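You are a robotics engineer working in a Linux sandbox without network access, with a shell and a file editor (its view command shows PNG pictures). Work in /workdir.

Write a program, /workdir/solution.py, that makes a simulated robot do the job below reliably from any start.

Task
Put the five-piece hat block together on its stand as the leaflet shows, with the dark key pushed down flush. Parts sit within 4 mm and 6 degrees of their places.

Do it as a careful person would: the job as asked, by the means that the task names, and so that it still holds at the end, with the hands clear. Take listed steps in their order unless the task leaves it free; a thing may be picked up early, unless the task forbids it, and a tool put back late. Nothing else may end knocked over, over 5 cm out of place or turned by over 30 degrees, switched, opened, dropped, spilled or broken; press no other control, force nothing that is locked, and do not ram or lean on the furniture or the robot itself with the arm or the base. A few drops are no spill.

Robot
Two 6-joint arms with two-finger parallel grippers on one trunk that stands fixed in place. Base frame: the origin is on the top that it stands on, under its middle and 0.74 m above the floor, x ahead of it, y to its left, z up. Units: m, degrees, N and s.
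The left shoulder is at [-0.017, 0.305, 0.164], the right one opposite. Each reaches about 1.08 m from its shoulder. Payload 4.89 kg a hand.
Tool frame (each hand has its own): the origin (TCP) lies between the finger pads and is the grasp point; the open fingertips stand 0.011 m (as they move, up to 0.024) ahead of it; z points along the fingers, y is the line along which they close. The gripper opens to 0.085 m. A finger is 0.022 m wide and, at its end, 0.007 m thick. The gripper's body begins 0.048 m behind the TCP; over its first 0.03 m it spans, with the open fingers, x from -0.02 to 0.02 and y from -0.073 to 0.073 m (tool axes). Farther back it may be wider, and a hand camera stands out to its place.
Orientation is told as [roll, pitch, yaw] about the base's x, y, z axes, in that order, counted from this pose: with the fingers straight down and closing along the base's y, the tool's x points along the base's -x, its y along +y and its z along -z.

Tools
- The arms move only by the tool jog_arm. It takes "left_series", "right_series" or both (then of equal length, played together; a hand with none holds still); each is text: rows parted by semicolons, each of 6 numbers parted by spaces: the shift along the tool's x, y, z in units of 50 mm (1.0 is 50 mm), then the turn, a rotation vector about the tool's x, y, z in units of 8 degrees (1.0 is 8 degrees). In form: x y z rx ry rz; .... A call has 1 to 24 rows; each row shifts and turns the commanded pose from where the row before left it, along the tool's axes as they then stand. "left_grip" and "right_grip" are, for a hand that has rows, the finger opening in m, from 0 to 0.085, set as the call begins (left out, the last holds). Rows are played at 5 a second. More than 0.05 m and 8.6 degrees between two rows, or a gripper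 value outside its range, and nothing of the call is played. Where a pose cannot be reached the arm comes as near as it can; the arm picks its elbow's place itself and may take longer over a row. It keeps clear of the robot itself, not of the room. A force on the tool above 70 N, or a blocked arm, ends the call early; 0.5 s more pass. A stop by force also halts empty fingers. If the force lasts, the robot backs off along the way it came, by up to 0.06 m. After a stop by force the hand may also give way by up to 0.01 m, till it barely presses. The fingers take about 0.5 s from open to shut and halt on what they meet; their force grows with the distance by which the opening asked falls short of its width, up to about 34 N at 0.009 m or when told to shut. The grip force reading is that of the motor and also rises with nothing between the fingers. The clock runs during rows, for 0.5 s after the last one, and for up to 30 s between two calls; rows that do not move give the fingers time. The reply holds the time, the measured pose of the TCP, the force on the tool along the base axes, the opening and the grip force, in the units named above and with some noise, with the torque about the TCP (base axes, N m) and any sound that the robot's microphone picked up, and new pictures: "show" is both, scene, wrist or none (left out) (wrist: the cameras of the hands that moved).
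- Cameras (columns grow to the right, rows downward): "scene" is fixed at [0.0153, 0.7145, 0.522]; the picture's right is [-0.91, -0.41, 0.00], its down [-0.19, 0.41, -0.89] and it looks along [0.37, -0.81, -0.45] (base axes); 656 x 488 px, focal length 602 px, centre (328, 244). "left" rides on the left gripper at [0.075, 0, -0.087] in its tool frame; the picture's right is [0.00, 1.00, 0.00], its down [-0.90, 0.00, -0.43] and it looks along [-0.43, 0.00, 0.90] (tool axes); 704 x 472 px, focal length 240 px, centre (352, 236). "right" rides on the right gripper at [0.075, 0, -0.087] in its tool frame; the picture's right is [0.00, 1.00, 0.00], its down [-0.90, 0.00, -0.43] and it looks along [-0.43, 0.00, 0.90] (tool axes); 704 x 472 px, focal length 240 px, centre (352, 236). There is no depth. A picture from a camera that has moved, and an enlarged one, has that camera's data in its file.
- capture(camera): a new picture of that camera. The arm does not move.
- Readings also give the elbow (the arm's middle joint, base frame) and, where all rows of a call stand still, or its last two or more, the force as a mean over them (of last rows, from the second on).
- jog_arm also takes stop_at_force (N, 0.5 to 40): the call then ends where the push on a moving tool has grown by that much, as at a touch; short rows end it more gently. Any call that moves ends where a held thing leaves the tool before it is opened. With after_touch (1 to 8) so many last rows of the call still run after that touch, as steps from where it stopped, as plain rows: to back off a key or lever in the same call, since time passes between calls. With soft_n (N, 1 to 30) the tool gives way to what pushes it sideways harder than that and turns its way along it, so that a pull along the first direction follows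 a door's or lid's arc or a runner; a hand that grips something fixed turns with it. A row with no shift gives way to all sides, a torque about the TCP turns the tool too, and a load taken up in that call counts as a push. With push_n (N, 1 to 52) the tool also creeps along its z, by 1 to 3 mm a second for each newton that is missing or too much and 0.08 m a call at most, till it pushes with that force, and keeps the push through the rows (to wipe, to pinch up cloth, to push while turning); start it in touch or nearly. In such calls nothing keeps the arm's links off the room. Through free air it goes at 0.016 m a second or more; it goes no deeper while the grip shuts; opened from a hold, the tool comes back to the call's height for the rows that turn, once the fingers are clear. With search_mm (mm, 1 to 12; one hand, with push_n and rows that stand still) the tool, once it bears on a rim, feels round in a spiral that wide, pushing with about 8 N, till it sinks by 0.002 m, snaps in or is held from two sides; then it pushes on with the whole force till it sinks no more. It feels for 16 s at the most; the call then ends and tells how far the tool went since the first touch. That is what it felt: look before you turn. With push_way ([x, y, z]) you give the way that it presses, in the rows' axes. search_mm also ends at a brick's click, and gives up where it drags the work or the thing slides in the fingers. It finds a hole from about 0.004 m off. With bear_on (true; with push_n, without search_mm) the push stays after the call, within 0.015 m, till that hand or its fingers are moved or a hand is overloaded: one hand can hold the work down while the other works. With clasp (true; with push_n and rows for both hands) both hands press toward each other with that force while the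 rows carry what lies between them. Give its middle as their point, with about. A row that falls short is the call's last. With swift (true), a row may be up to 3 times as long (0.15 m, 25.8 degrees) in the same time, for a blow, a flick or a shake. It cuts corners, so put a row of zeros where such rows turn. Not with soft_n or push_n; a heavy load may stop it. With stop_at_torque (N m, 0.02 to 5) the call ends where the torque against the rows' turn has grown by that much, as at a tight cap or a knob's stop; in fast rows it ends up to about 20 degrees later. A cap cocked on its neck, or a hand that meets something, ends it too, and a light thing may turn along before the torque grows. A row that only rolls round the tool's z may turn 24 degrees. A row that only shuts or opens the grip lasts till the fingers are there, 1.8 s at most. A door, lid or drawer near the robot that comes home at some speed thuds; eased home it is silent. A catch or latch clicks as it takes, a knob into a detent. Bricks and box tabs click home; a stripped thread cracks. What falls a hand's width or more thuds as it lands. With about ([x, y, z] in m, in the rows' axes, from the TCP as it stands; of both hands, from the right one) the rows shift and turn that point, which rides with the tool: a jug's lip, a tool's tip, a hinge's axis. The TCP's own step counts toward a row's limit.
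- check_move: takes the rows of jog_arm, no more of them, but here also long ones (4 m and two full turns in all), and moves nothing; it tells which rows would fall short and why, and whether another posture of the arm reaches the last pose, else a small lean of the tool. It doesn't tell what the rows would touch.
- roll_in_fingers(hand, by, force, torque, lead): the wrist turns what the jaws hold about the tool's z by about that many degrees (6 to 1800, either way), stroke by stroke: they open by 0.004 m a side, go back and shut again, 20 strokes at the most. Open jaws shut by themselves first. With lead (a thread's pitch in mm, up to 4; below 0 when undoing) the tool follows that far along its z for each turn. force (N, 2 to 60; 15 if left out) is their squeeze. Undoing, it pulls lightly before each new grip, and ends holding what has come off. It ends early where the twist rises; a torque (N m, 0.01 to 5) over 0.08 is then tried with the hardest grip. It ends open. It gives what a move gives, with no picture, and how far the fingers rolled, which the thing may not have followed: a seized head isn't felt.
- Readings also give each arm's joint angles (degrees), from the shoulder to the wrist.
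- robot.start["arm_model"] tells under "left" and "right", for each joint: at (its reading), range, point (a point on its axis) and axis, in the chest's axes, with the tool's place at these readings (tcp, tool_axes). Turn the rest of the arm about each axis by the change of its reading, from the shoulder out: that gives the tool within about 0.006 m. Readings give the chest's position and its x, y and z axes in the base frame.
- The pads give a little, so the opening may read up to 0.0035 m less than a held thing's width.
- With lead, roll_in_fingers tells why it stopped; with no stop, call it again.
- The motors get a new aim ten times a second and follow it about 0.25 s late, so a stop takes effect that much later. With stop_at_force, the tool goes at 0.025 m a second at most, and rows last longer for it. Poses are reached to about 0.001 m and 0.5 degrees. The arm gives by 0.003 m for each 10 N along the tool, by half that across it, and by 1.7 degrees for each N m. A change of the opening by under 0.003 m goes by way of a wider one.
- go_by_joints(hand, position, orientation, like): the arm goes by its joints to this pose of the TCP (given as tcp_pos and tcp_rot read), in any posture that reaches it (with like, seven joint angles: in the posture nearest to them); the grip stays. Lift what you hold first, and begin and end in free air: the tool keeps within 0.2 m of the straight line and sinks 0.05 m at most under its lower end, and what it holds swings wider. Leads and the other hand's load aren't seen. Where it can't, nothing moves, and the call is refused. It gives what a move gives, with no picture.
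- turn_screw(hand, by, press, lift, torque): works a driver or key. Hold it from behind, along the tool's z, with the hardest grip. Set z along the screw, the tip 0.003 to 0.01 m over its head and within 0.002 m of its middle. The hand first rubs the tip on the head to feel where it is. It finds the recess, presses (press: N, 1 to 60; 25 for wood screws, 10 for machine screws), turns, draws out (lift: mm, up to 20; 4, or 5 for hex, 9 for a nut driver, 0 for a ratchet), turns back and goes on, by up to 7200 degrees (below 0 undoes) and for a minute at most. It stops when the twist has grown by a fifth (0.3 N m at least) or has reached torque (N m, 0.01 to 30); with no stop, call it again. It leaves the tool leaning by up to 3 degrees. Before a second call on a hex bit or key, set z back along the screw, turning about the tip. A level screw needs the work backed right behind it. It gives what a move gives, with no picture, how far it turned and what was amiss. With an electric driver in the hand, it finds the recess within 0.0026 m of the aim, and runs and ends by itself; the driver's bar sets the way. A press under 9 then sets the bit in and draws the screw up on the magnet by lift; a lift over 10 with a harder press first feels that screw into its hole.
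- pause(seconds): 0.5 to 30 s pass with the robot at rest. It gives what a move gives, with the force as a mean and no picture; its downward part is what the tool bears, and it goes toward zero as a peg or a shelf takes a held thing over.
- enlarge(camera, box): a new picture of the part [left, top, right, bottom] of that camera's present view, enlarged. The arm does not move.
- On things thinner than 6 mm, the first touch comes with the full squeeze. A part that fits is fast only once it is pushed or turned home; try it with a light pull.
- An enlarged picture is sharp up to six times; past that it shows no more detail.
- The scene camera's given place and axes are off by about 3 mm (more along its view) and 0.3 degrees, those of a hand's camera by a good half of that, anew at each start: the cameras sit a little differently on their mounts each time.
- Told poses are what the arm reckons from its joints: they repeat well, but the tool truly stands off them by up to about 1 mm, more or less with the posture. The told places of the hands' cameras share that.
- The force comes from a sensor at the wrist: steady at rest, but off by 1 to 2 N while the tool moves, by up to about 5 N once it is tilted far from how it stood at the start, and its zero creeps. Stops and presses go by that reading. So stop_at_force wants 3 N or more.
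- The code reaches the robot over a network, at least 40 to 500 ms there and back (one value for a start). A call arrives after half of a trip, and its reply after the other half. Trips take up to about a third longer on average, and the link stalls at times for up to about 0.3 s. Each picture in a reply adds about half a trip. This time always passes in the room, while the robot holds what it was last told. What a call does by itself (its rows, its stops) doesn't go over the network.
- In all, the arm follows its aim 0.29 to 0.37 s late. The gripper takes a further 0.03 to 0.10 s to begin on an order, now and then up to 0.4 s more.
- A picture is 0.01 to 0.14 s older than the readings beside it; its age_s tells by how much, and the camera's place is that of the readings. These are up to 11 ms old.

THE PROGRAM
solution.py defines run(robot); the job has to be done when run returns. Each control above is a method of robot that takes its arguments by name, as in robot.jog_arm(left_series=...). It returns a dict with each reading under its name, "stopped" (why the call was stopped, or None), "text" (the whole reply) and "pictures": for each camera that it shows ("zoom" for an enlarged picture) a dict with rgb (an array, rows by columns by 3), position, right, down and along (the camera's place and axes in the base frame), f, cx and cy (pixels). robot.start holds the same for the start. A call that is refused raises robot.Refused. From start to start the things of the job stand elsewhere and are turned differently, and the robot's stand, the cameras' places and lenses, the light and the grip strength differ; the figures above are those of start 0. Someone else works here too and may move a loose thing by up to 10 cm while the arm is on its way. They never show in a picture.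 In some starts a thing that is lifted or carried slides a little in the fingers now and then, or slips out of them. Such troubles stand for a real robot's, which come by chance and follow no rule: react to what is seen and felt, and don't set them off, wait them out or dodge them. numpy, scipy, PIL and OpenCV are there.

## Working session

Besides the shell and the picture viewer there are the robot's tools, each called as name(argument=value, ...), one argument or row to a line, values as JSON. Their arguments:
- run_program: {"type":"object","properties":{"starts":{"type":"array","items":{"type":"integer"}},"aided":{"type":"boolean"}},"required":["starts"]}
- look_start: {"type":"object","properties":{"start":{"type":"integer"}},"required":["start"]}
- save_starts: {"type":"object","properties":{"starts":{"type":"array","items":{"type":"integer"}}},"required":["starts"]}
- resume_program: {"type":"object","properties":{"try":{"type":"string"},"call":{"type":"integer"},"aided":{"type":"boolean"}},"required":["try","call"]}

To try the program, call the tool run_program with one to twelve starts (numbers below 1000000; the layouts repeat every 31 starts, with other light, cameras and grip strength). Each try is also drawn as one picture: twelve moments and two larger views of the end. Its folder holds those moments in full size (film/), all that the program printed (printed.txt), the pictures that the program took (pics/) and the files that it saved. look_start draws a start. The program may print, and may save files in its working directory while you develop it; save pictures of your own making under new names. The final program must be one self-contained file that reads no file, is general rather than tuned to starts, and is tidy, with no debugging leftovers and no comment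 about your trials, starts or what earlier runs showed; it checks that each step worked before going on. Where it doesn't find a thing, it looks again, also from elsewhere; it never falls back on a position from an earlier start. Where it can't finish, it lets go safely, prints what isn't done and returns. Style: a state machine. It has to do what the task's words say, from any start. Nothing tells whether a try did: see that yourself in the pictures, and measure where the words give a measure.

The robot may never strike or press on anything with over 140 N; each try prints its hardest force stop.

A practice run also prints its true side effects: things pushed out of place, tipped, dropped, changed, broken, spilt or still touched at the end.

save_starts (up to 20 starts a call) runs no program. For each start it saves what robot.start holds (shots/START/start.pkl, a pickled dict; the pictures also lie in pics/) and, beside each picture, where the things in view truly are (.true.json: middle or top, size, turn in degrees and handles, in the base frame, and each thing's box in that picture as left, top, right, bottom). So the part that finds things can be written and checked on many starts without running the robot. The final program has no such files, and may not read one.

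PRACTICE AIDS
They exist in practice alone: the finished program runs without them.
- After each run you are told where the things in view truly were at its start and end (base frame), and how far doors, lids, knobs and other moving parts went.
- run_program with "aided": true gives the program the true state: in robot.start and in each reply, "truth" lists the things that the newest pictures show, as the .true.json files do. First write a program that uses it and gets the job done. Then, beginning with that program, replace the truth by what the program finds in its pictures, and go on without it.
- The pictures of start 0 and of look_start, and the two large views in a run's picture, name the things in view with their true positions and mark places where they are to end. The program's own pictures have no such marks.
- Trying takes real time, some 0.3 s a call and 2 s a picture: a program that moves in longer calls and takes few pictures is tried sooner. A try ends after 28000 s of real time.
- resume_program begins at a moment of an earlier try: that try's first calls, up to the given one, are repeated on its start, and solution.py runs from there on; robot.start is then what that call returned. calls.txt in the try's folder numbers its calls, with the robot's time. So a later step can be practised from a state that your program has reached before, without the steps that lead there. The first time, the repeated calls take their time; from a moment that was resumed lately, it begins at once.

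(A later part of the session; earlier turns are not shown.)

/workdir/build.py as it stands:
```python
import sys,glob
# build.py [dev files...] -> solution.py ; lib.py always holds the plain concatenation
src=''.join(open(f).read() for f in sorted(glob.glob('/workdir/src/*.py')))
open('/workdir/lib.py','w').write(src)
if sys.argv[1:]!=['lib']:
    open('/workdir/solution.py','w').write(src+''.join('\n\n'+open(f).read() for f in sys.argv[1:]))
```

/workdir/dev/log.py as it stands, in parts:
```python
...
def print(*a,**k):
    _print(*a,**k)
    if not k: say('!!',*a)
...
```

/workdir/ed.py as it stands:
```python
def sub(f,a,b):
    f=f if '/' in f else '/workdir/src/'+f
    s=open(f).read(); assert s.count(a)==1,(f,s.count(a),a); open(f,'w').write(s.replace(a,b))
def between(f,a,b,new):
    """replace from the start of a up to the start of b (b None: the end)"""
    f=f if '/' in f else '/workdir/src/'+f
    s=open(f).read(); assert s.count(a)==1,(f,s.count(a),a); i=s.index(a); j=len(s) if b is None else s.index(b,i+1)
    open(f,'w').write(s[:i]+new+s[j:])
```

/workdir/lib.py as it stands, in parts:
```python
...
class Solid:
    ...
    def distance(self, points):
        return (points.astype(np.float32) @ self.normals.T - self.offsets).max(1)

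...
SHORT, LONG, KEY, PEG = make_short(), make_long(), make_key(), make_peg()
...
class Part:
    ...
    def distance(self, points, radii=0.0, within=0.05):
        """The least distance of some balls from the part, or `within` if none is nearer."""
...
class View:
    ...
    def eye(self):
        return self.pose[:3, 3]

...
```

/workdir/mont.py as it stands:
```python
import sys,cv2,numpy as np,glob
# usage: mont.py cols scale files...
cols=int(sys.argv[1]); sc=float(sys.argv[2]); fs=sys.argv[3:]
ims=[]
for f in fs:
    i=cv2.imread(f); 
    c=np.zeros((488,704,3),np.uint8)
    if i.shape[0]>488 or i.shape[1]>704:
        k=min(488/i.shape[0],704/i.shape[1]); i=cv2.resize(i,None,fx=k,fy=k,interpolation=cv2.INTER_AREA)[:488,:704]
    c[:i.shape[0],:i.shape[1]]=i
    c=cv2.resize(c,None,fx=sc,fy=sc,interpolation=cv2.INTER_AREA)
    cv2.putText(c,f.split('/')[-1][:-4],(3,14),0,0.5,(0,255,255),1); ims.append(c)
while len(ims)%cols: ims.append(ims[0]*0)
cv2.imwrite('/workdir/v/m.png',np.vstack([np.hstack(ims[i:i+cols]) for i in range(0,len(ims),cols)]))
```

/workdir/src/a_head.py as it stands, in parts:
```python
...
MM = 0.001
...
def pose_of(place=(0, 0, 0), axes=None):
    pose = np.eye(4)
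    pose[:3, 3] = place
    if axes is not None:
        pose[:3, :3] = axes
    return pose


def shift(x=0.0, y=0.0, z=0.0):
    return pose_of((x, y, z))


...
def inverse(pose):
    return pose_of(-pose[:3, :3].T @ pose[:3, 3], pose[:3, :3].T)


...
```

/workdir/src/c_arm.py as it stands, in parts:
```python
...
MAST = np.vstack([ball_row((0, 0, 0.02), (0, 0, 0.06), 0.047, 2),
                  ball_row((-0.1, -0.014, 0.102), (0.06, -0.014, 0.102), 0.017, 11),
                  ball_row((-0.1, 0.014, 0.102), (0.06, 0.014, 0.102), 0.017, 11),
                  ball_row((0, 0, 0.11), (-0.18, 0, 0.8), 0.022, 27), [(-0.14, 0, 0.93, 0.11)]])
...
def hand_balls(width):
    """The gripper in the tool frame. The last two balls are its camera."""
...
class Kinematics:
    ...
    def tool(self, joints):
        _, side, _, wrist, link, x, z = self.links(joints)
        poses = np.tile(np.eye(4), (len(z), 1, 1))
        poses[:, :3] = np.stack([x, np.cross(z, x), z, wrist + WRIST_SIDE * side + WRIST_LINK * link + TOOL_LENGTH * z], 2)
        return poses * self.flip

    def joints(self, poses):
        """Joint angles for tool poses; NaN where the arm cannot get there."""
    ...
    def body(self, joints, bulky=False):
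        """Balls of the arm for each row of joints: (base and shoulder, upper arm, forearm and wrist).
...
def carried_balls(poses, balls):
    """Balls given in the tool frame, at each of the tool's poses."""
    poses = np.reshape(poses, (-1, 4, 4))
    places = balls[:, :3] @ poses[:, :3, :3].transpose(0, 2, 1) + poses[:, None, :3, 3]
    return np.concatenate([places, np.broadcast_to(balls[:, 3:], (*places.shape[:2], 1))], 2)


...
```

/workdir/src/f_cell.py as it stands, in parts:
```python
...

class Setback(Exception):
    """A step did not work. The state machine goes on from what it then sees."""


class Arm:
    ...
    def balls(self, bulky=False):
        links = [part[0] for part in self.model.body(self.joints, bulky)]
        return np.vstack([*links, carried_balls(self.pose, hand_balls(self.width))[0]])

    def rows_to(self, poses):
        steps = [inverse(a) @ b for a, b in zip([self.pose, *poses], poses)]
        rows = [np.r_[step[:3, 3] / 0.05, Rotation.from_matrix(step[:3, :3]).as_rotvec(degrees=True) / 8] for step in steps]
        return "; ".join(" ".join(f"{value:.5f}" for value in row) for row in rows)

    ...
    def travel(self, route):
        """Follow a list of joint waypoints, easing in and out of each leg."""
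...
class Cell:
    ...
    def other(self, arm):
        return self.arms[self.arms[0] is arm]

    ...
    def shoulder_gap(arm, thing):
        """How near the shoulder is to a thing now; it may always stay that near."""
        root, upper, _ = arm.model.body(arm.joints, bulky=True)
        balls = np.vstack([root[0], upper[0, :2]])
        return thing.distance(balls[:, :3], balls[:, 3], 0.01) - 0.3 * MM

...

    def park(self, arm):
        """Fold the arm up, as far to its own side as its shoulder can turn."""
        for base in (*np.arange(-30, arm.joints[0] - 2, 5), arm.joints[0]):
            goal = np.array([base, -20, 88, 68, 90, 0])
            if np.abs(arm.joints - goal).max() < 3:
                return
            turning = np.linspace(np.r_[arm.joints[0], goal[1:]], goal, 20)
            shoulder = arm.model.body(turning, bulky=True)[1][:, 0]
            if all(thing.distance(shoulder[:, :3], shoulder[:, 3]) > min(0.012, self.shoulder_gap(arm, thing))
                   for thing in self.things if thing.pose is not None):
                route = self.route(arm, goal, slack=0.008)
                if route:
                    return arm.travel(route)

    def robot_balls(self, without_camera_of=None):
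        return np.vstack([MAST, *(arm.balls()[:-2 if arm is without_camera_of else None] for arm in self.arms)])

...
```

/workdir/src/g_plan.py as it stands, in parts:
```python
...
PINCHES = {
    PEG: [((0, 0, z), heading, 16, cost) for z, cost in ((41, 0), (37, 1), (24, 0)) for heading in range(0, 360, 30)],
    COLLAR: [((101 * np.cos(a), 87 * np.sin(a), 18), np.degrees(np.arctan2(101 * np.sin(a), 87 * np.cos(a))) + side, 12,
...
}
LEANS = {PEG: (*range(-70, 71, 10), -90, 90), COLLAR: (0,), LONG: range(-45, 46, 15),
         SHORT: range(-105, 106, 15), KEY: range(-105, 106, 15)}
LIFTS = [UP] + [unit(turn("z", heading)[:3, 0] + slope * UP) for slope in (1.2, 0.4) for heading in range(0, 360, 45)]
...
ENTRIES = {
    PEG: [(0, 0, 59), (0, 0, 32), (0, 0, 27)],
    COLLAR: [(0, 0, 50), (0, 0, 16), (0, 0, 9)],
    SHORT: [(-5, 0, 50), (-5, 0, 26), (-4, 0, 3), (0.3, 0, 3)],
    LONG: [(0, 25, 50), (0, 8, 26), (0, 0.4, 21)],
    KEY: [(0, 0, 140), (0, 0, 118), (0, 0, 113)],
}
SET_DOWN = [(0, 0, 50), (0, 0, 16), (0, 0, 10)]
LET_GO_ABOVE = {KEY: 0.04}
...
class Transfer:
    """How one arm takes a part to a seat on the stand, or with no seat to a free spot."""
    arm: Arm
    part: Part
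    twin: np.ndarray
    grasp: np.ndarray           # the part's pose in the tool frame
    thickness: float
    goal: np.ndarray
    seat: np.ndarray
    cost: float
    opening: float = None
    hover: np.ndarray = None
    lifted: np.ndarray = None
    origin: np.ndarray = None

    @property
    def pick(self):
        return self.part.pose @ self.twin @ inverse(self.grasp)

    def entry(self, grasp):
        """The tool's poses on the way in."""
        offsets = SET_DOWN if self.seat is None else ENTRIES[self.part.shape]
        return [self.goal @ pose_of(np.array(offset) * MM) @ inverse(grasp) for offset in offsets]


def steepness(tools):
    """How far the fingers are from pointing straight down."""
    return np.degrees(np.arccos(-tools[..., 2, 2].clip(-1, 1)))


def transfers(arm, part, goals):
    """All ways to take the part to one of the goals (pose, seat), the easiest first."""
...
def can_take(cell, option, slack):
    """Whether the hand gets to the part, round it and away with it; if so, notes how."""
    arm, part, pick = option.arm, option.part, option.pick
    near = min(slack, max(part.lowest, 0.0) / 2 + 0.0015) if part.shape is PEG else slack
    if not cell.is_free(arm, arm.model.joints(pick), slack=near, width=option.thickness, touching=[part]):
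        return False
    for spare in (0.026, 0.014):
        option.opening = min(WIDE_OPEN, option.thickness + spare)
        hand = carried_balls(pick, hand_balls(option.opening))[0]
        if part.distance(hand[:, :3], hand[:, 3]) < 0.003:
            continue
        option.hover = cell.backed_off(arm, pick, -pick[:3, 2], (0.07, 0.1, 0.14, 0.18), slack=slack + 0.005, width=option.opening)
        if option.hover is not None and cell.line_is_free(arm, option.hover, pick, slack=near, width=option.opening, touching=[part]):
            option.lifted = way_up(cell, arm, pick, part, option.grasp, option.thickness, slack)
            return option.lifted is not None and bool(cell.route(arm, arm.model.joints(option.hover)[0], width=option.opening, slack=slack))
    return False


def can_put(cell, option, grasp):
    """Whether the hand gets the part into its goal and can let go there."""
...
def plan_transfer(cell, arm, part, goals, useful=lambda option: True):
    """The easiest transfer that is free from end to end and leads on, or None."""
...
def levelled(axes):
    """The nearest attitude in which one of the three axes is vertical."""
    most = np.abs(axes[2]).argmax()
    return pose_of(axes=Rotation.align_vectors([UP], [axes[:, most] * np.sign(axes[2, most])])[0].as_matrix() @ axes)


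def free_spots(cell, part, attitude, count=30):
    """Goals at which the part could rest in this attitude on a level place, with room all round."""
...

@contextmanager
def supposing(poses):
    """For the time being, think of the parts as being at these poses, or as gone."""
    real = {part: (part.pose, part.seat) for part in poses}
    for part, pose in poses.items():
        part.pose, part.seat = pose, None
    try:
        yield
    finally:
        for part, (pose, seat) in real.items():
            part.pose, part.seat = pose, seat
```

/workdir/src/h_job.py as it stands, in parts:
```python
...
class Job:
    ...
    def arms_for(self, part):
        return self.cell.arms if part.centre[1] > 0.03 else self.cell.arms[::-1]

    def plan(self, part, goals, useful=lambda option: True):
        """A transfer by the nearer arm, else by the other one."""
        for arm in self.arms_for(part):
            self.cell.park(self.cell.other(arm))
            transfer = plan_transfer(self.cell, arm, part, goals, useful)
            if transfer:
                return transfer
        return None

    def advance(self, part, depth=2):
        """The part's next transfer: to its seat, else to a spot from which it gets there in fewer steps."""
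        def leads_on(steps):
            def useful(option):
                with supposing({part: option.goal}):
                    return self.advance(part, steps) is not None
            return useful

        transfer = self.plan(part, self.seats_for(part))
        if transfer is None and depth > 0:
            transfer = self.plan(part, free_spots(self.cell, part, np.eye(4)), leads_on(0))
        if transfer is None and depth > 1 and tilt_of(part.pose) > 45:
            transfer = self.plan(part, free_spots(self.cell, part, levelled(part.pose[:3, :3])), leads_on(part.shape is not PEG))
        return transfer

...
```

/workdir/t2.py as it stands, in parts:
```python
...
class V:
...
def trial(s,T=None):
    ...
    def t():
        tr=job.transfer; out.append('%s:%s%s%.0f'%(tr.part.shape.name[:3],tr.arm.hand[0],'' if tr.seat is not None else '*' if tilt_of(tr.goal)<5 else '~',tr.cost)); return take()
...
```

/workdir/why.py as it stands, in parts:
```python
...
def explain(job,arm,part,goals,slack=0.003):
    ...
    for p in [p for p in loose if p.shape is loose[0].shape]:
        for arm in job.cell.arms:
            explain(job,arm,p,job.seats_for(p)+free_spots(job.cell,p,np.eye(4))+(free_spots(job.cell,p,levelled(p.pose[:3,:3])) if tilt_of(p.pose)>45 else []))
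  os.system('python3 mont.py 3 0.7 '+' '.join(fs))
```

View /workdir/v/m.png

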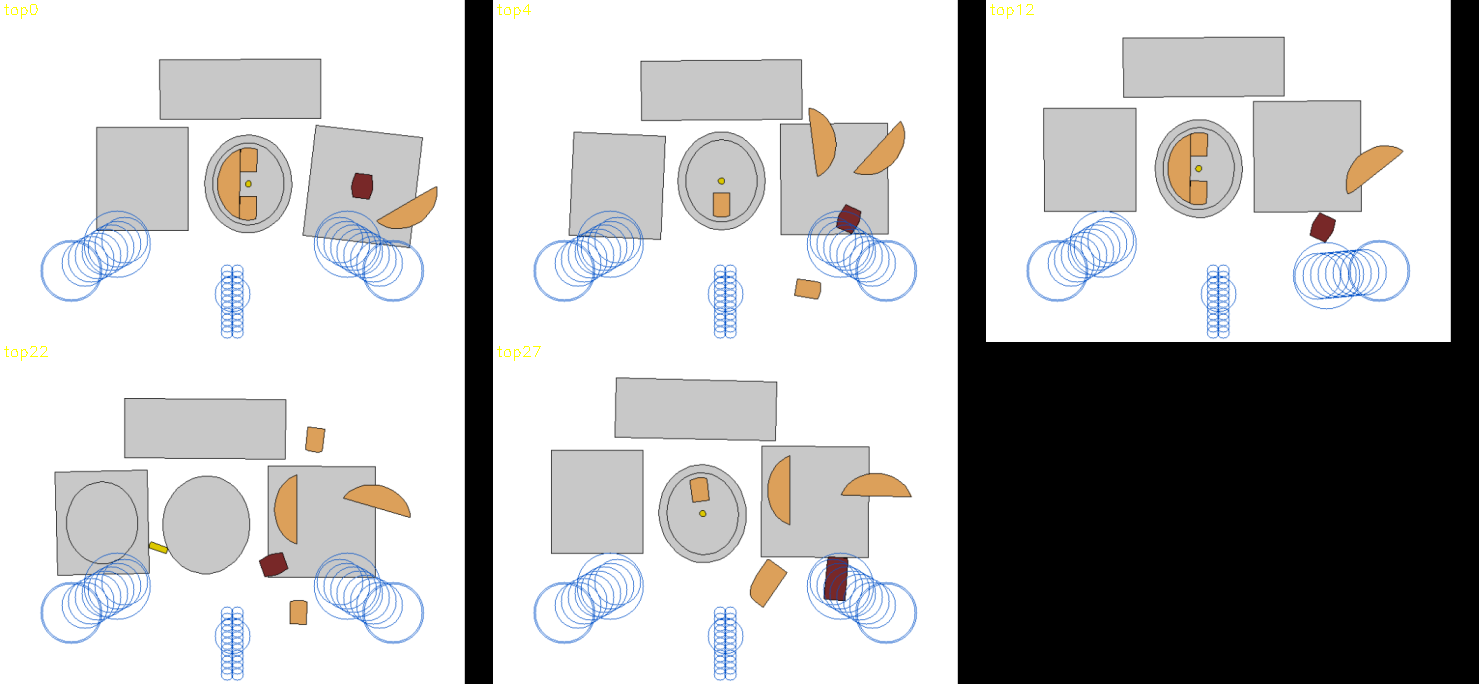

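```bash
cd /workdir && python3 - <<'E'
from ed import *
between('f_cell.py','    def park(self','    def robot_balls','''    def berth(self, arm, base=OWN_SIDE):
        """Joint angles at which the arm can wait: folded up high, and turned toward the base angle as far as it can."""
        turning = np.linspace([arm.joints[0], *FOLDED], [base, *FOLDED], 40)
        shoulder = arm.model.body(turning, bulky=True)[1][:, :1]
        for thing in self.things:
            if thing.pose is not None and thing.distance(shoulder[:, 0, :3], shoulder[:, 0, 3]) < 0.009:
                least = min(0.009, self.shoulder_gap(arm, thing))
                free = [thing.distance(ball[:, :3], ball[:, 3]) > least for ball in shoulder[:len(turning)]]
                turning = turning[:max(1, [*free, False].index(False))]
        return turning[-1]

    def park(self, arm, berth=None):
        """Take the arm to a berth; the other arm makes way if it has to."""
        berth = self.berth(arm) if berth is None else berth
        for mover, goal in ((arm, berth), (self.other(arm), self.berth(self.other(arm))), (arm, berth)):
            if np.abs(arm.joints - berth).max() < 2:
                return
            route = self.route(mover, goal, slack=0.008) or self.route(mover, goal, slack=0.002)
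            if route:
                mover.travel(route)

''')
sub('f_cell.py','class Setback(','''FOLDED = (-15, 50, 35, 90, 0)       # the joints after the first of an arm that waits
OWN_SIDE, TURNED_BACK = -30, 80     # its first joint


class Setback(''')
sub('f_cell.py','''    def rows_to(self''','''    @contextmanager
    def supposed_at(self, joints):
        """For the time being, think of the arm as being at these joint angles."""
        real = self.joints, self.pose
        self.joints, self.pose = joints, self.model.tool(joints)[0]
        try:
            yield
        finally:
            self.joints, self.pose = real

    def rows_to(self''')
sub('g_plan.py','    origin: np.ndarray = None\n','    origin: np.ndarray = None\n    berth: np.ndarray = None    # where the other arm waits\n')
sub('g_plan.py','''LONG: range(-45, 46, 15),
         SHORT: range(-105, 106, 15), KEY: range(-105, 106, 15)}''','''LONG: range(-40, 41, 10),
         SHORT: range(-110, 111, 10), KEY: range(-110, 111, 10)}''')
between('h_job.py','    def plan(self','    def advance','''    def plan(self, part, goals, useful=lambda option: True):
        """A transfer by the nearer arm, else by the other one, while the idle arm waits in a berth."""
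        cell = self.cell
        for base, arm in itertools.product((OWN_SIDE, TURNED_BACK), self.arms_for(part)):
            idle = cell.other(arm)
            berth = cell.berth(idle, base)
            with arm.supposed_at(cell.berth(arm, arm.joints[0])), idle.supposed_at(berth):
                transfer = plan_transfer(cell, arm, part, goals, useful)
            if transfer:
                transfer.berth = berth
                return transfer
        return None

''')
sub('h_job.py','''        self.cell.park(self.cell.other(arm))
        if not self.inspect''','''        self.cell.park(self.cell.other(arm), self.transfer.berth)
        if not self.inspect''')
sub('/workdir/why.py','''        for arm in job.cell.arms:
            explain(job''','''        for arm,base in itertools.product(job.cell.arms,(-30,80)):
          with arm.supposed_at(job.cell.berth(arm,arm.joints[0])),job.cell.other(arm).supposed_at(job.cell.berth(job.cell.other(arm),base)):
            explain(job''')
E
python3 build.py lib; (timeout 550 python3 t2.py 0 4 > o1.txt 2>&1 & timeout 550 python3 t2.py 12 22 27 > o2.txt 2>&1; wait; cut -c1-400 o1.txt o2.txt)
cat > t4.py <<'E'
from why import *
for s,sh in ((22,PEG),(27,SHORT)):
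  job=trial(s); cell=job.cell; p=[p for p in job.parts if p.shape is sh and p.seat is None][0]; arm=job.arms_for(p)[0]
  G=free_spots(cell,p,levelled(p.pose[:3,:3])); print(len(G),p.pose.round(3),p.lowest)
  explain(job,arm,p,G)
  for o in transfers(arm,p,G[:3])[:6]:
    H=carried_balls(o.pick,hand_balls(o.thickness+.014))[0]
    print(round(o.cost,1),round(steepness(o.pick)),(o.pick[:3,3]*1000).round(),'low %.1f'%((H[:,2]-H[:,3]).min()*1000),[(t.shape.name,round(t.distance(H[:,:3],H[:,3])*1000)) for t in job.known if t.distance(H[:,:3],H[:,3])<0.02],can_take(cell,o,.003),can_put(cell,o,o.grasp))
E
timeout 250 python3 t4.py
```

```text
0 peg:l0 col:l1 sho:r5 sho:r3 lon:r1 [There is no way to take the long piece.] [Not done, still to be put in place: long piece, key.] 7s 194 calls
4 peg:l1 col:l1 sho:l1 [There is no way to take the short piece.] [Not done, still to be put in place: short piece, long piece,] 39s 116 calls
12 peg:l0 col:l1 sho:r1 sho:r1 lon:l2 lon:r2 key:r3 8s 272 calls
22 [There is no way to take the peg.] [Not done, still to be put in place: peg, collar, short piece] 15s 3 calls
27 peg:l1 col:l1 sho:r1 [There is no way to take the short piece.] [Not done, still to be put in place: short piece, long piece,] 18s 114 calls
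22 [There is no way to take the peg.] [Not done, still to be put in place: peg, collar, short piece] 15s 3 calls
30 [[-0.     0.94   0.342  0.222]
 [-0.    -0.342  0.94   0.17 ]
 [ 1.     0.     0.     0.008]
 [ 0.     0.     0.     1.   ]] 0.0
   left peg 3725 options
       119 ('take', '', 'if (ends[:, 2] - ends[:, 3]).min() < self.ceilin', '')
       32 ('take', '', 'if thing not in touching and thing.distance(ends', 'stand')
       8 ('take', 'line_is_free', 'if thing not in touching and thing.distance(ends', 'stand')
       8 ('take', '', 'if thing not in touching and thing.distance(ends', 'collar board')
1.9 0 [224. 177.  24.] low 0.7 [('stand', -15), ('peg', 7)] False False
1.9 0 [224. 177.  24.] low 0.7 [('stand', -15), ('peg', 7)] False False
2.0 0 [224. 177.  24.] low 0.7 [('stand', -15), ('peg', 7)] False False
2.0 0 [230. 193.  24.] low 0.7 [('stand', -1), ('collar board', 7), ('peg', 7)] False False
2.0 0 [230. 193.  24.] low 0.7 [('stand', -1), ('collar board', 7), ('peg', 7)] False False
2.1 0 [230. 193.  24.] low 0.7 [('stand', -1), ('collar board', 7), ('peg', 7)] False False
27 peg:l1 col:l1 sho:r1 [There is no way to take the short piece.] [Not done, still to be put in place: short piece, long piece,] 18s 114 calls
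30 [[ 0.569 -0.018 -0.822  0.147]
 [ 0.822 -0.007  0.569 -0.188]
 [-0.016 -1.     0.01   0.023]
 [ 0.     0.     0.     1.   ]] 0.0
   right short piece 816 options
       22 ('take', '', 'if ball_gap(links, fixed) < 0.004 or ball_gap(en', '')
       13 ('put', '', 'if (ends[:, 2] - ends[:, 3]).min() < self.ceilin', '')
       4 ('take', '', 'if (ends[:, 2] - ends[:, 3]).min() < self.ceilin', '')
       1 ('put', '', 'if not ((joints > JOINT_LOW) & (joints < JOINT_H', '')
3.9 1 [ 137. -105.   33.] low 17.7 [('short piece', 7)] True False
3.9 1 [ 137. -105.   33.] low 17.7 [('short piece', 7)] True False
4.2 1 [118. -93.  34.] low 17.8 [('short piece', 7)] True False
4.2 1 [118. -93.  34.] low 17.8 [('short piece', 7)] False False
4.5 9 [ 136. -104.   33.] low 16.7 [('short piece', 7)] True False
4.5 9 [ 136. -104.   33.] low 16.7 [('short piece', 7)] False False
```

```bash
cd /workdir && python3 - <<'E'
from ed import *
sub('g_plan.py','''        offsets = SET_DOWN if self.seat is None else ENTRIES[self.part.shape]
        return [self.goal @ pose_of(np.array(offset) * MM) @ inverse(grasp) for offset in offsets]''','''        if self.seat is None:
            return [shift(z=height * MM) @ self.goal @ inverse(grasp) for height in SET_DOWN]
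        return [self.goal @ pose_of(np.array(offset) * MM) @ inverse(grasp) for offset in ENTRIES[self.part.shape]]''')
sub('g_plan.py','SET_DOWN = [(0, 0, 50), (0, 0, 16), (0, 0, 10)]','SET_DOWN = (50, 16, 10)')
sub('g_plan.py','((41, 0), (37, 1), (24, 0)) for heading in range(0, 360, 30)]','((41, 0), (37, 1), (30, 0), (24, 0), (18, 0))\n          for heading in range(0, 360, 30 if z > 30 else 90)]')
sub('g_plan.py','for spare in (0.026, 0.014):','for spare in (0.026, 0.014, 0.009):')
sub('g_plan.py','if part.distance(hand[:, :3], hand[:, 3]) < 0.003:','if part.distance(hand[:, :3], hand[:, 3]) < 0.0025:')
E
python3 build.py lib; (timeout 550 python3 why.py 0 4 > o1.txt 2>&1 & timeout 550 python3 t2.py  22 27 > o2.txt 2>&1; wait; cut -c1-200 o1.txt o2.txt)
```

```text
0 peg:l0 col:l1 sho:r5 sho:r3 lon:r1 [There is no way to take the long piece.] [Not done, still to be put in place: long piece, key.] 7s 194 calls
   left long piece 52 options
       4 ('take', '', 'if ball_gap(links, fixed) < 0.004 or ball_gap(en', '')
   left long piece 67 options
       4 ('take', '', 'if ball_gap(links, fixed) < 0.004 or ball_gap(en', '')
   right long piece 143 options
       6 ('take', '', 'if nearest < 0.006 and nearest < self.shoulder_g', 'long piece')
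   right long piece 182 options
       6 ('take', '', 'if nearest < 0.006 and nearest < self.shoulder_g', 'long piece')
4 peg:l1 col:l1 sho:l1 [There is no way to take the short piece.] [Not done, still to be put in place: short piece, long piece,] 47s 117 calls
   left short piece 1761 options
       94 ('take', '', 'if ball_gap(links, fixed) < 0.004 or ball_gap(en', '')
       4 ('take', '', 'if nearest < 0.006 and nearest < self.shoulder_g', 'key')
       3 ('take', '', 'if (ends[:, 2] - ends[:, 3]).min() < self.ceilin', '')
       1 ('take', '', 'if nearest < 0.006 and nearest < self.shoulder_g', 'long piece')
   left short piece 1482 options
       94 ('take', '', 'if ball_gap(links, fixed) < 0.004 or ball_gap(en', '')
       4 ('take', '', 'if nearest < 0.006 and nearest < self.shoulder_g', 'key')
       3 ('take', '', 'if (ends[:, 2] - ends[:, 3]).min() < self.ceilin', '')
       1 ('take', '', 'if nearest < 0.006 and nearest < self.shoulder_g', 'long piece')
   right short piece 1804 options
       29 ('take', 'route', 'if nearest < 0.006 and nearest < self.shoulder_g', 'short piece')
       15 ('take', '', 'if nearest < 0.006 and nearest < self.shoulder_g', 'short piece')
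       10 ('take', '', 'self', '')
       7 ('take', '', 'if ball_gap(links, fixed) < 0.004 or ball_gap(en', '')
       4 hand/part
       2 ('take', 'route', 'if not ((joints > JOINT_LOW) & (joints < JOINT_H', '')
   right short piece 1718 options
       32 ('take', 'route', 'if nearest < 0.006 and nearest < self.shoulder_g', 'short piece')
       15 ('take', '', 'if nearest < 0.006 and nearest < self.shoulder_g', 'short piece')
       10 ('take', '', 'self', '')
       7 ('take', '', 'if ball_gap(links, fixed) < 0.004 or ball_gap(en', '')
       4 hand/part
       1 ('take', '', 'if (ends[:, 2] - ends[:, 3]).min() < self.ceilin', '')
22 peg:l*11 peg:l1 col:l1 sho:r1 sho:r1 lon:r2 lon:r2 key:r1 14s 305 calls
27 peg:l1 col:l1 sho:r1 sho:r~4 sho:r*10 sho:r1 lon:r1 lon:r2 key:l~4 key:l*9 key:r1 19s 400 calls
```

```bash
cd /workdir && cat > t4.py <<'E'
from why import *
def names(arm,bulky=True):
    r,u,o=arm.model.body(arm.joints,bulky)
    return ['base']+['col']*4+['hous']*7+['upper%d'%i for i in range(12)]+['elbow']*4+['fore%d'%i for i in range(9)]+['w1']*5+['w2']*4+['w3']*4
for s,sh in ((0,LONG),(4,SHORT),(4,KEY)):
  if sh is not KEY: job=trial(s)
  cell=job.cell; p=[p for p in job.parts if p.shape is sh and p.seat is None][0]; arm,idle=cell.arms
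  G=free_spots(cell,p,np.eye(4))
  for base in (-30,80):
   with idle.supposed_at(cell.berth(idle,base)):
    F=np.vstack([MAST,idle.balls(True)]); FN=['mast']*len(MAST)+names(idle)+['hand']*200; N=names(arm); res=[]; seen=set()
    for o in transfers(arm,p,G):
        if id(o.grasp) in seen: continue
        seen.add(id(o.grasp)); q=arm.model.joints(o.pick); B=np.concatenate(arm.model.body(q,True),1)[0]; H=carried_balls(o.pick,hand_balls(o.thickness+.009))[0]
        D=cdist(B[:,:3],F[:,:3])-B[:,3:]-F[:,3]; i,j=np.unravel_index(D.argmin(),D.shape); E_=cdist(H[:,:3],F[:,:3])-H[:,3:]-F[:,3]; a,b=np.unravel_index(E_.argmin(),E_.shape)
        res.append((min(D.min(),E_.min()),'steep %d q%s %s-%s %.0f hand%d/%d-%s %.0f'%(steepness(o.pick),q[0].round(),N[i],FN[j],D.min()*1000,a,len(H),FN[b],E_.min()*1000)))
    print(s,sh.name,'idle',idle.joints[0].round()); [print('   ',r[1]) for r in sorted(res,reverse=True)[:4]]
   if s==4: break
E
timeout 550 python3 t4.py
```

```text
0 peg:l0 col:l1 sho:r5 sho:r3 lon:r1 [There is no way to take the long piece.] [Not done, still to be put in place: long piece, key.] 9s 194 calls
0 long piece idle -30.0
    steep 9 q[ 72.  59.  40. 109.  92.  12.] w2-upper4 -87 hand79/80-upper0 -22
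    steep 19 q[ 73.  54.  54. 128.  94.  12.] w2-upper3 -119 hand79/80-upper0 -38
    steep 29 q[ 74.  52.  64. 145.  96.  12.] w1-upper2 -125 hand79/80-upper0 -46
    steep 39 q[ 74.  51.  72. 162.  99.  11.] w2-upper2 -133 hand79/80-upper0 -41
0 long piece idle 80.0
    steep 19 q[ 73.  54.  54. 128.  94.  12.] elbow-mast -6 hand79/80-col 2
    steep 9 q[ 72.  59.  40. 109.  92.  12.] elbow-mast -11 hand79/80-col 3
    steep 29 q[ 74.  52.  64. 145.  96.  12.] w3-col -16 hand66/80-col -8
    steep 39 q[ 74.  51.  72. 162.  99.  11.] w3-col -27 hand66/80-col -20
4 peg:l1 col:l1 sho:l1 [There is no way to take the short piece.] [Not done, still to be put in place: short piece, long piece,] 47s 117 calls
4 short piece idle -10.0
    steep 29 q[ 93.  32.  99. 135. 119.  84.] w2-mast 2 hand76/80-upper1 4
    steep 29 q[ 93.  30.  98. 132. 119.  84.] w2-mast -3 hand76/80-upper1 0
    steep 39 q[ 97.  32.  98. 133. 130.  87.] fore5-mast -15 hand76/80-upper1 17
    steep 19 q[ 90.  30.  99. 133. 109.  80.] w3-upper3 -15 hand76/80-upper1 -11
4 key idle -10.0
    steep 39 q[  61.   61.   36.   65.   66. -149.] upper9-mast 52 hand3/80-col 47
    steep 39 q[  61.   61.   36.   65.   66. -149.] upper9-mast 52 hand3/80-col 47
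    steep 49 q[  60.   71.   19.   47.   62. -154.] upper8-mast 46 hand3/80-col 48
    steep 49 q[  60.   71.   19.   47.   62. -154.] upper8-mast 46 hand3/80-col 48
```

```bash
cd /workdir && ls && wc -l src/*.py && cat src/a_head.py src/b_shapes.py
```

```text
build.py
dev
ds.py
ed.py
fake.py
fix.json
lg.sh
lib.py
m1.py
m10.py
m11.py
m2.py
m3.py
m4.py
m5.py
m6.py
m7.py
m8.py
m9.py
meas.py
mont.py
o1.txt
o2.txt
pics
runs
sf.py
shots
solution.py
src
src_v1
start0
t1.py
t2.py
t3.py
t4.py
tab.py
tools.py
v
why.py
   93 src/a_head.py
  220 src/b_shapes.py
  130 src/c_arm.py
   58 src/d_view.py
  239 src/e_find.py
  283 src/f_cell.py
  208 src/g_plan.py
  444 src/h_job.py
 1675 total
"""Assembles the five-piece hat block on its stand.

The leaflet's order is: brass peg, oval collar, two short pieces, two long pieces, dark key.
Things are found by fitting edge models to the hand cameras' pictures, every motion is checked
against a model of both arms and of the table, and the job itself is the state machine in Job.
Lengths are in metres and angles in degrees, unless a line says otherwise. Poses are 4x4 matrices.
"""
import itertools
from contextlib import contextmanager
from dataclasses import dataclass

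import cv2
import numpy as np
from scipy.linalg import block_diag
from scipy.spatial import ConvexHull
from scipy.spatial.distance import cdist
from scipy.spatial.transform import Rotation

MM = 0.001
UP = np.array([0.0, 0.0, 1.0])
HANDS = ("left", "right")


# ---------------------------------------------------------------------------------------------
# Poses
# ---------------------------------------------------------------------------------------------

def pose_of(place=(0, 0, 0), axes=None):
    pose = np.eye(4)
    pose[:3, 3] = place
    if axes is not None:
        pose[:3, :3] = axes
    return pose


def shift(x=0.0, y=0.0, z=0.0):
    return pose_of((x, y, z))


def turn(order, *angles):
    return pose_of(axes=Rotation.from_euler(order, np.squeeze(angles), degrees=True).as_matrix())


def inverse(pose):
    return pose_of(-pose[:3, :3].T @ pose[:3, 3], pose[:3, :3].T)


def apply(pose, points):
    return np.asarray(points) @ pose[:3, :3].T + pose[:3, 3]


def unit(vectors):
    return vectors / (np.linalg.norm(vectors, axis=-1, keepdims=True) + 1e-12)


def dot(a, b):
    return (a * b).sum(-1)


def nudged(pose, twist, pivot):
    """The pose shifted by twist[:3] and turned about the pivot by twist[3:] (radians)."""
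    axes = cv2.Rodrigues(np.asarray(twist[3:], float))[0]
    return pose_of(pivot + twist[:3] - axes @ pivot, axes) @ pose


def twist_between(start, end, point=(0, 0, 0)):
    """The shift of a point of the frame, and the frame's turn (radians), from start to end."""
    spin = Rotation.from_matrix(end[:3, :3] @ start[:3, :3].T).as_rotvec()
    return np.r_[apply(end, point) - apply(start, point), spin]


def gap(start, end, point=(0, 0, 0)):
    """Distance and angle between two poses."""
    twist = twist_between(start, end, point)
    return np.linalg.norm(twist[:3]), np.degrees(np.linalg.norm(twist[3:]))


def straight(start, end, steps):
    """Poses on the straight way from start (left out) to end."""
    twist = twist_between(start, end)
    return [nudged(start, twist * k / steps, start[:3, 3]) for k in range(1, steps + 1)]


def tilt_of(pose):
    return np.degrees(np.arccos(np.clip(pose[2, 2], -1, 1)))


def heading_of(pose):
    return np.degrees(np.arctan2(pose[1, 0], pose[0, 0]))


FINGERS_DOWN = turn("y", 180)


# ---------------------------------------------------------------------------------------------
# Shapes
# ---------------------------------------------------------------------------------------------

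def sphere_directions(count):
    height = 1 - (2 * np.arange(count) + 1) / count
    angle = np.arange(count) * np.pi * (3 - 5 ** 0.5)
    radius = np.sqrt(1 - height ** 2)
    return np.stack([radius * np.cos(angle), radius * np.sin(angle), height], 1)


class Solid:
    """A convex body, as the planes that bound it."""

    def __init__(self, corners_mm):
        corners = np.reshape(corners_mm, (-1, 3)) * MM
        hull = ConvexHull(corners)
        faces = unit(np.unique(np.round(hull.equations[:, :3], 3), axis=0))
        self.normals = np.vstack([faces, sphere_directions(60)]).astype(np.float32)
        self.offsets = (corners @ self.normals.T).max(0).astype(np.float32)
        self.faces = len(faces)
        self.centre = (corners.min(0) + corners.max(0)) / 2
        self.radius = np.linalg.norm(corners - self.centre, axis=1).max()

    def distance(self, points):
        return (points.astype(np.float32) @ self.normals.T - self.offsets).max(1)

    def hides(self, points, eye):
        """Which of the points have the body between them and the eye."""
        rays = unit(eye - points)
        offset = self.centre - points
        along = dot(offset, rays).clip(0)
        hidden = np.linalg.norm(offset - rays * along[:, None], axis=1) < self.radius
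        if hidden.any():
            normals = self.normals[:self.faces].T
            room = self.offsets[:self.faces] - 0.4 * MM - points[hidden] @ normals
            rate = rays[hidden] @ normals
            reach = room / np.where(np.abs(rate) < 1e-9, 1e-9, rate)
            enter = np.where(rate < -1e-9, reach, 0).max(1)
            hidden[hidden] = enter < np.where(rate >= -1e-9, reach, np.inf).min(1)
        return hidden


class Shape:
    """A body skinned over a stack of anticlockwise rings (mm), with points along its edges.

    rests: the turns that lay it on a side on which it can lie; twins: the turns that leave it
    looking the same.
    """

    def __init__(self, name, rings, solids, rests=(), twins=(), spacing=2.5, hides_itself=False):
        rings = np.array(rings, float) * MM
        self.name, self.spacing, self.hides_itself = name, spacing * MM, hides_itself
        self.solids = [Solid(corners) for corners in solids]
        self.rests, self.twins = [np.eye(4), *rests], [np.eye(4), *twins]
        corners = rings.reshape(-1, 3)
        self.corners = corners[ConvexHull(corners).vertices]
        self.centre = (corners.min(0) + corners.max(0)) / 2
        self.radius = np.linalg.norm(corners - self.centre, axis=1).max()
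        self.height = corners[:, 2].max()

        beside = np.roll(rings, -1, 1)
        faces = unit(np.cross(beside[1:] - rings[:-1], rings[1:] - beside[:-1]))
        lid = np.broadcast_to(UP, faces[:1].shape)
        below, above = (faces[-1:], faces[:1]) if np.allclose(rings[0], rings[-1]) else (-lid, lid)
        skin = np.concatenate([below, faces, above])
        start, end, first, second = (np.vstack([a.reshape(-1, 3), b.reshape(-1, 3)]) for a, b in (
            (rings, rings[:-1]), (beside, rings[1:]), (skin[1:], np.roll(faces, 1, 1)), (skin[:-1], faces)))
        length = np.linalg.norm(end - start, axis=1) * (dot(first, second) < 0.99999)
        total = np.cumsum(length)
        marks = np.arange(spacing * MM / 2, total[-1], spacing * MM)
        edge = np.searchsorted(total, marks)
        self.tangents = unit(end - start)[edge]
        self.points = end[edge] - self.tangents * (total[edge] - marks)[:, None]
        self.first, self.second = first[edge], second[edge]
        self.sharp = dot(self.first, self.second) < np.cos(np.radians(32))
        self.convex = dot(np.cross(self.first, self.second), self.tangents) > 0
        # Edges that run close together look like one, so each counts for less.
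        close = (cdist(self.points, self.points) < 4.5 * MM) & (np.abs(self.tangents @ self.tangents.T) > 0.9) & self.sharp
        self.showing = np.where(self.sharp, 1 / (close.sum(1) * spacing / 9).clip(1), self.convex * 1.0)
        grid = np.mgrid[tuple(slice(a, b, 0.008) for a, b in zip(corners.min(0), corners.max(0)))].reshape(3, -1).T
        depth = np.min([solid.distance(grid) for solid in self.solids], 0)
        surface = np.vstack([self.points, grid[(depth < 1e-4) & (depth > -0.008)]])
        self.skin = surface[np.unique(np.round(surface / 0.018), axis=0, return_index=True)[1]]

    def edges_seen_from(self, eye):
        """Indices of the edge points that show as outline or crease from the eye."""
        rays = eye - self.points
        first, second = dot(self.first, rays) > 0, dot(self.second, rays) > 0
        seen = np.flatnonzero((self.convex & (first != second)) | (self.sharp & first & second))
        for solid in self.solids if self.hides_itself else ():
            seen = seen[~solid.hides(self.points[seen], eye)]
        return seen


def oval(a, b, z, count=48):
    angle = np.arange(count) * 2 * np.pi / count
    return np.stack([a * np.cos(angle), b * np.sin(angle), np.full(count, z)], 1)


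def oblong(a, b, z):
    return np.array([(a, -b, z), (a, b, z), (-a, b, z), (-a, -b, z)], float)


# The crown is an oval of 94 by 80 mm half-axes that narrows upward: (height in mm, scale).
CROWN = ((0, 0.982), (1.6, 1), (28, 0.997), (50, 0.986), (70, 0.968), (85.8, 0.934), (96.8, 0.885),
         (103.9, 0.82), (108.3, 0.73), (110, 0.61))
HALF_TURN = turn("z", 180)


def make_short():
    rings = []
    for z, scale in CROWN:
        arc = [(94 * np.sqrt(scale ** 2 - (y / 80) ** 2), y, z) for y in np.linspace(-21.5, 21.5, 5)]
        rings.append([*arc, (32, 21.5, z), (32, -21.5, z)])
    return Shape("short piece", rings, [rings], rests=[turn("x", 90), turn("x", -90), turn("y", -90), turn("y", 87)])


def make_long():
    def ring(z, scale, count):
        angle = np.linspace(-1, 1, count) * np.arccos(22 / (80 * scale))
        return [(-94 * scale * np.sin(a), 80 * scale * np.cos(a), z) for a in angle]

    rings = [ring(z, scale, 21) + [(-7, 22, z), (-7, 28, z), (7, 28, z), (7, 22, z)] for z, scale in CROWN]
    solid = [ring(*CROWN[k], 9) for k in (0, 3, 5, 7, 9)]
    return Shape("long piece", rings, [solid], rests=[turn("x", 90), turn("x", -88)])


def make_key():
    def ring(z, inset, rib):
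        a, b, c = 31.5 - inset, 21.5 - inset, 27 - inset
        half = [(a, -b), (a, b), (rib, b), (rib, c), (-rib, c), (-rib, b)]
        return [(side * x, side * y, z) for side in (1, -1) for x, y in half]

    rings = np.array([ring(0, 3, 6), ring(8, 0, 6), ring(109.3, 0, 6), ring(110, 0.6, 5.4)])
    return Shape("key", rings, [rings[:, [0, 1, 6, 7]], rings[:, [3, 4, 9, 10]]], twins=[HALF_TURN], hides_itself=True,
                 rests=[turn("y", 90), turn("x", 90)])


def make_peg():
    rings = [oval(r, r, z, 20) for r, z in ((6.5, 0), (8, 1.5), (8, 46.5), (6.5, 48))]
    return Shape("peg", rings, [rings], rests=[turn("y", 90), turn("y", 62)], twins=[shift(z=0.048) @ turn("x", 180)], spacing=1.5)


def make_collar():
    rings = np.array([oval(95 + d, 81 + d, z) for d, z in ((0, 0), (12, 0), (12, 22), (10, 24), (2, 24), (0, 22), (0, 0))])
    solids = [rings[:, np.arange(k, k + 4) % 48] for k in range(0, 48, 3)]
    return Shape("collar", rings, solids, twins=[HALF_TURN], spacing=4)


def make_stand():
    steps = ((34, 0), (34, 18), (29, 24), (0, 24), (0, 28), (-2, 30))
    rings = np.array([oval(94 + d, 80 + d, z) for d, z in steps] + [oval(8.5, 8.5, 30), oval(8.5, 8.5, 29.9)])
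    return Shape("stand", rings, [rings[:3, ::2], rings[3:6, ::2]], twins=[HALF_TURN], spacing=4, hides_itself=True)


def make_leaflet():
    rings = [[(x + 3, -210, z), (x + 3, 210, z), (x, 210, z), (x, -210, z)] for x, z in ((-95, 2), (57, 264))]
    return Shape("leaflet", rings, [np.vstack([*rings, oblong(97, 210, 0)])], spacing=8)


def make_board(name, a, b, *fittings):
    rings = [oblong(a, b, 0), oblong(a, b, 8), oblong(a - 8, b - 8, 8), oblong(a - 8, b - 8, 7.7)]
    return Shape(name, rings, [rings[:2], *fittings], twins=[HALF_TURN], spacing=10)


SHORT, LONG, KEY, PEG = make_short(), make_long(), make_key(), make_peg()
COLLAR, STAND, LEAFLET = make_collar(), make_stand(), make_leaflet()
PIECE_BOARD = make_board("piece board", 145, 140)
COLLAR_BOARD = make_board("collar board", 135, 120, [oblong(15, 15, 8), oblong(15, 15, 20)])
FLAT_ON_TABLE = (LEAFLET, STAND, PIECE_BOARD, COLLAR_BOARD)
PLATEAU, RIM, HOLE_FLOOR, BOARD = 0.030, 0.024, 0.006, 0.008


@dataclass(eq=False)
class Part:
    shape: Shape
    pose: np.ndarray = None
    seat: np.ndarray = None     # its pose on the stand, once it has been put there
    last_seen: np.ndarray = None

    @property
    def centre(self):
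        return apply(self.pose, self.shape.centre)

    @property
    def lowest(self):
        return apply(self.pose, self.shape.corners)[:, 2].min()

    def lose(self):
        self.last_seen, self.pose, self.seat = self.pose @ pose_of(self.shape.centre), None, None

    def like(self, other, distance, angle):
        """Whether another part of this shape stands in about the same way at about the same place."""
        if np.linalg.norm(self.centre - other.centre) > distance:
            return False
        if self.shape is PEG:
            return abs(self.pose[:3, 2] @ other.pose[:3, 2]) > np.cos(np.radians(angle))
        return min(gap(self.pose @ twin, other.pose)[1] for twin in self.shape.twins) < angle

    def distance(self, points, radii=0.0, within=0.05):
        """The least distance of some balls from the part, or `within` if none is nearer."""
        local, radii = apply(inverse(self.pose), points), np.broadcast_to(radii, len(points))
        near = np.linalg.norm(local - self.shape.centre, axis=1) - radii < self.shape.radius + within
        local, radii, least = local[near], radii[near], within
        for solid in self.shape.solids:
            near = np.linalg.norm(local - solid.centre, axis=1) - radii < solid.radius + least
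            if near.any():
                least = min(least, (solid.distance(local[near]) - radii[near]).min())
        return least

    def hides(self, points, eye):
        back = inverse(self.pose)
        local, eye = apply(back, points), apply(back, eye)
        hidden = np.zeros(len(points), bool)
        for solid in self.shape.solids:
            hidden |= solid.hides(local, eye)
        return hidden
```

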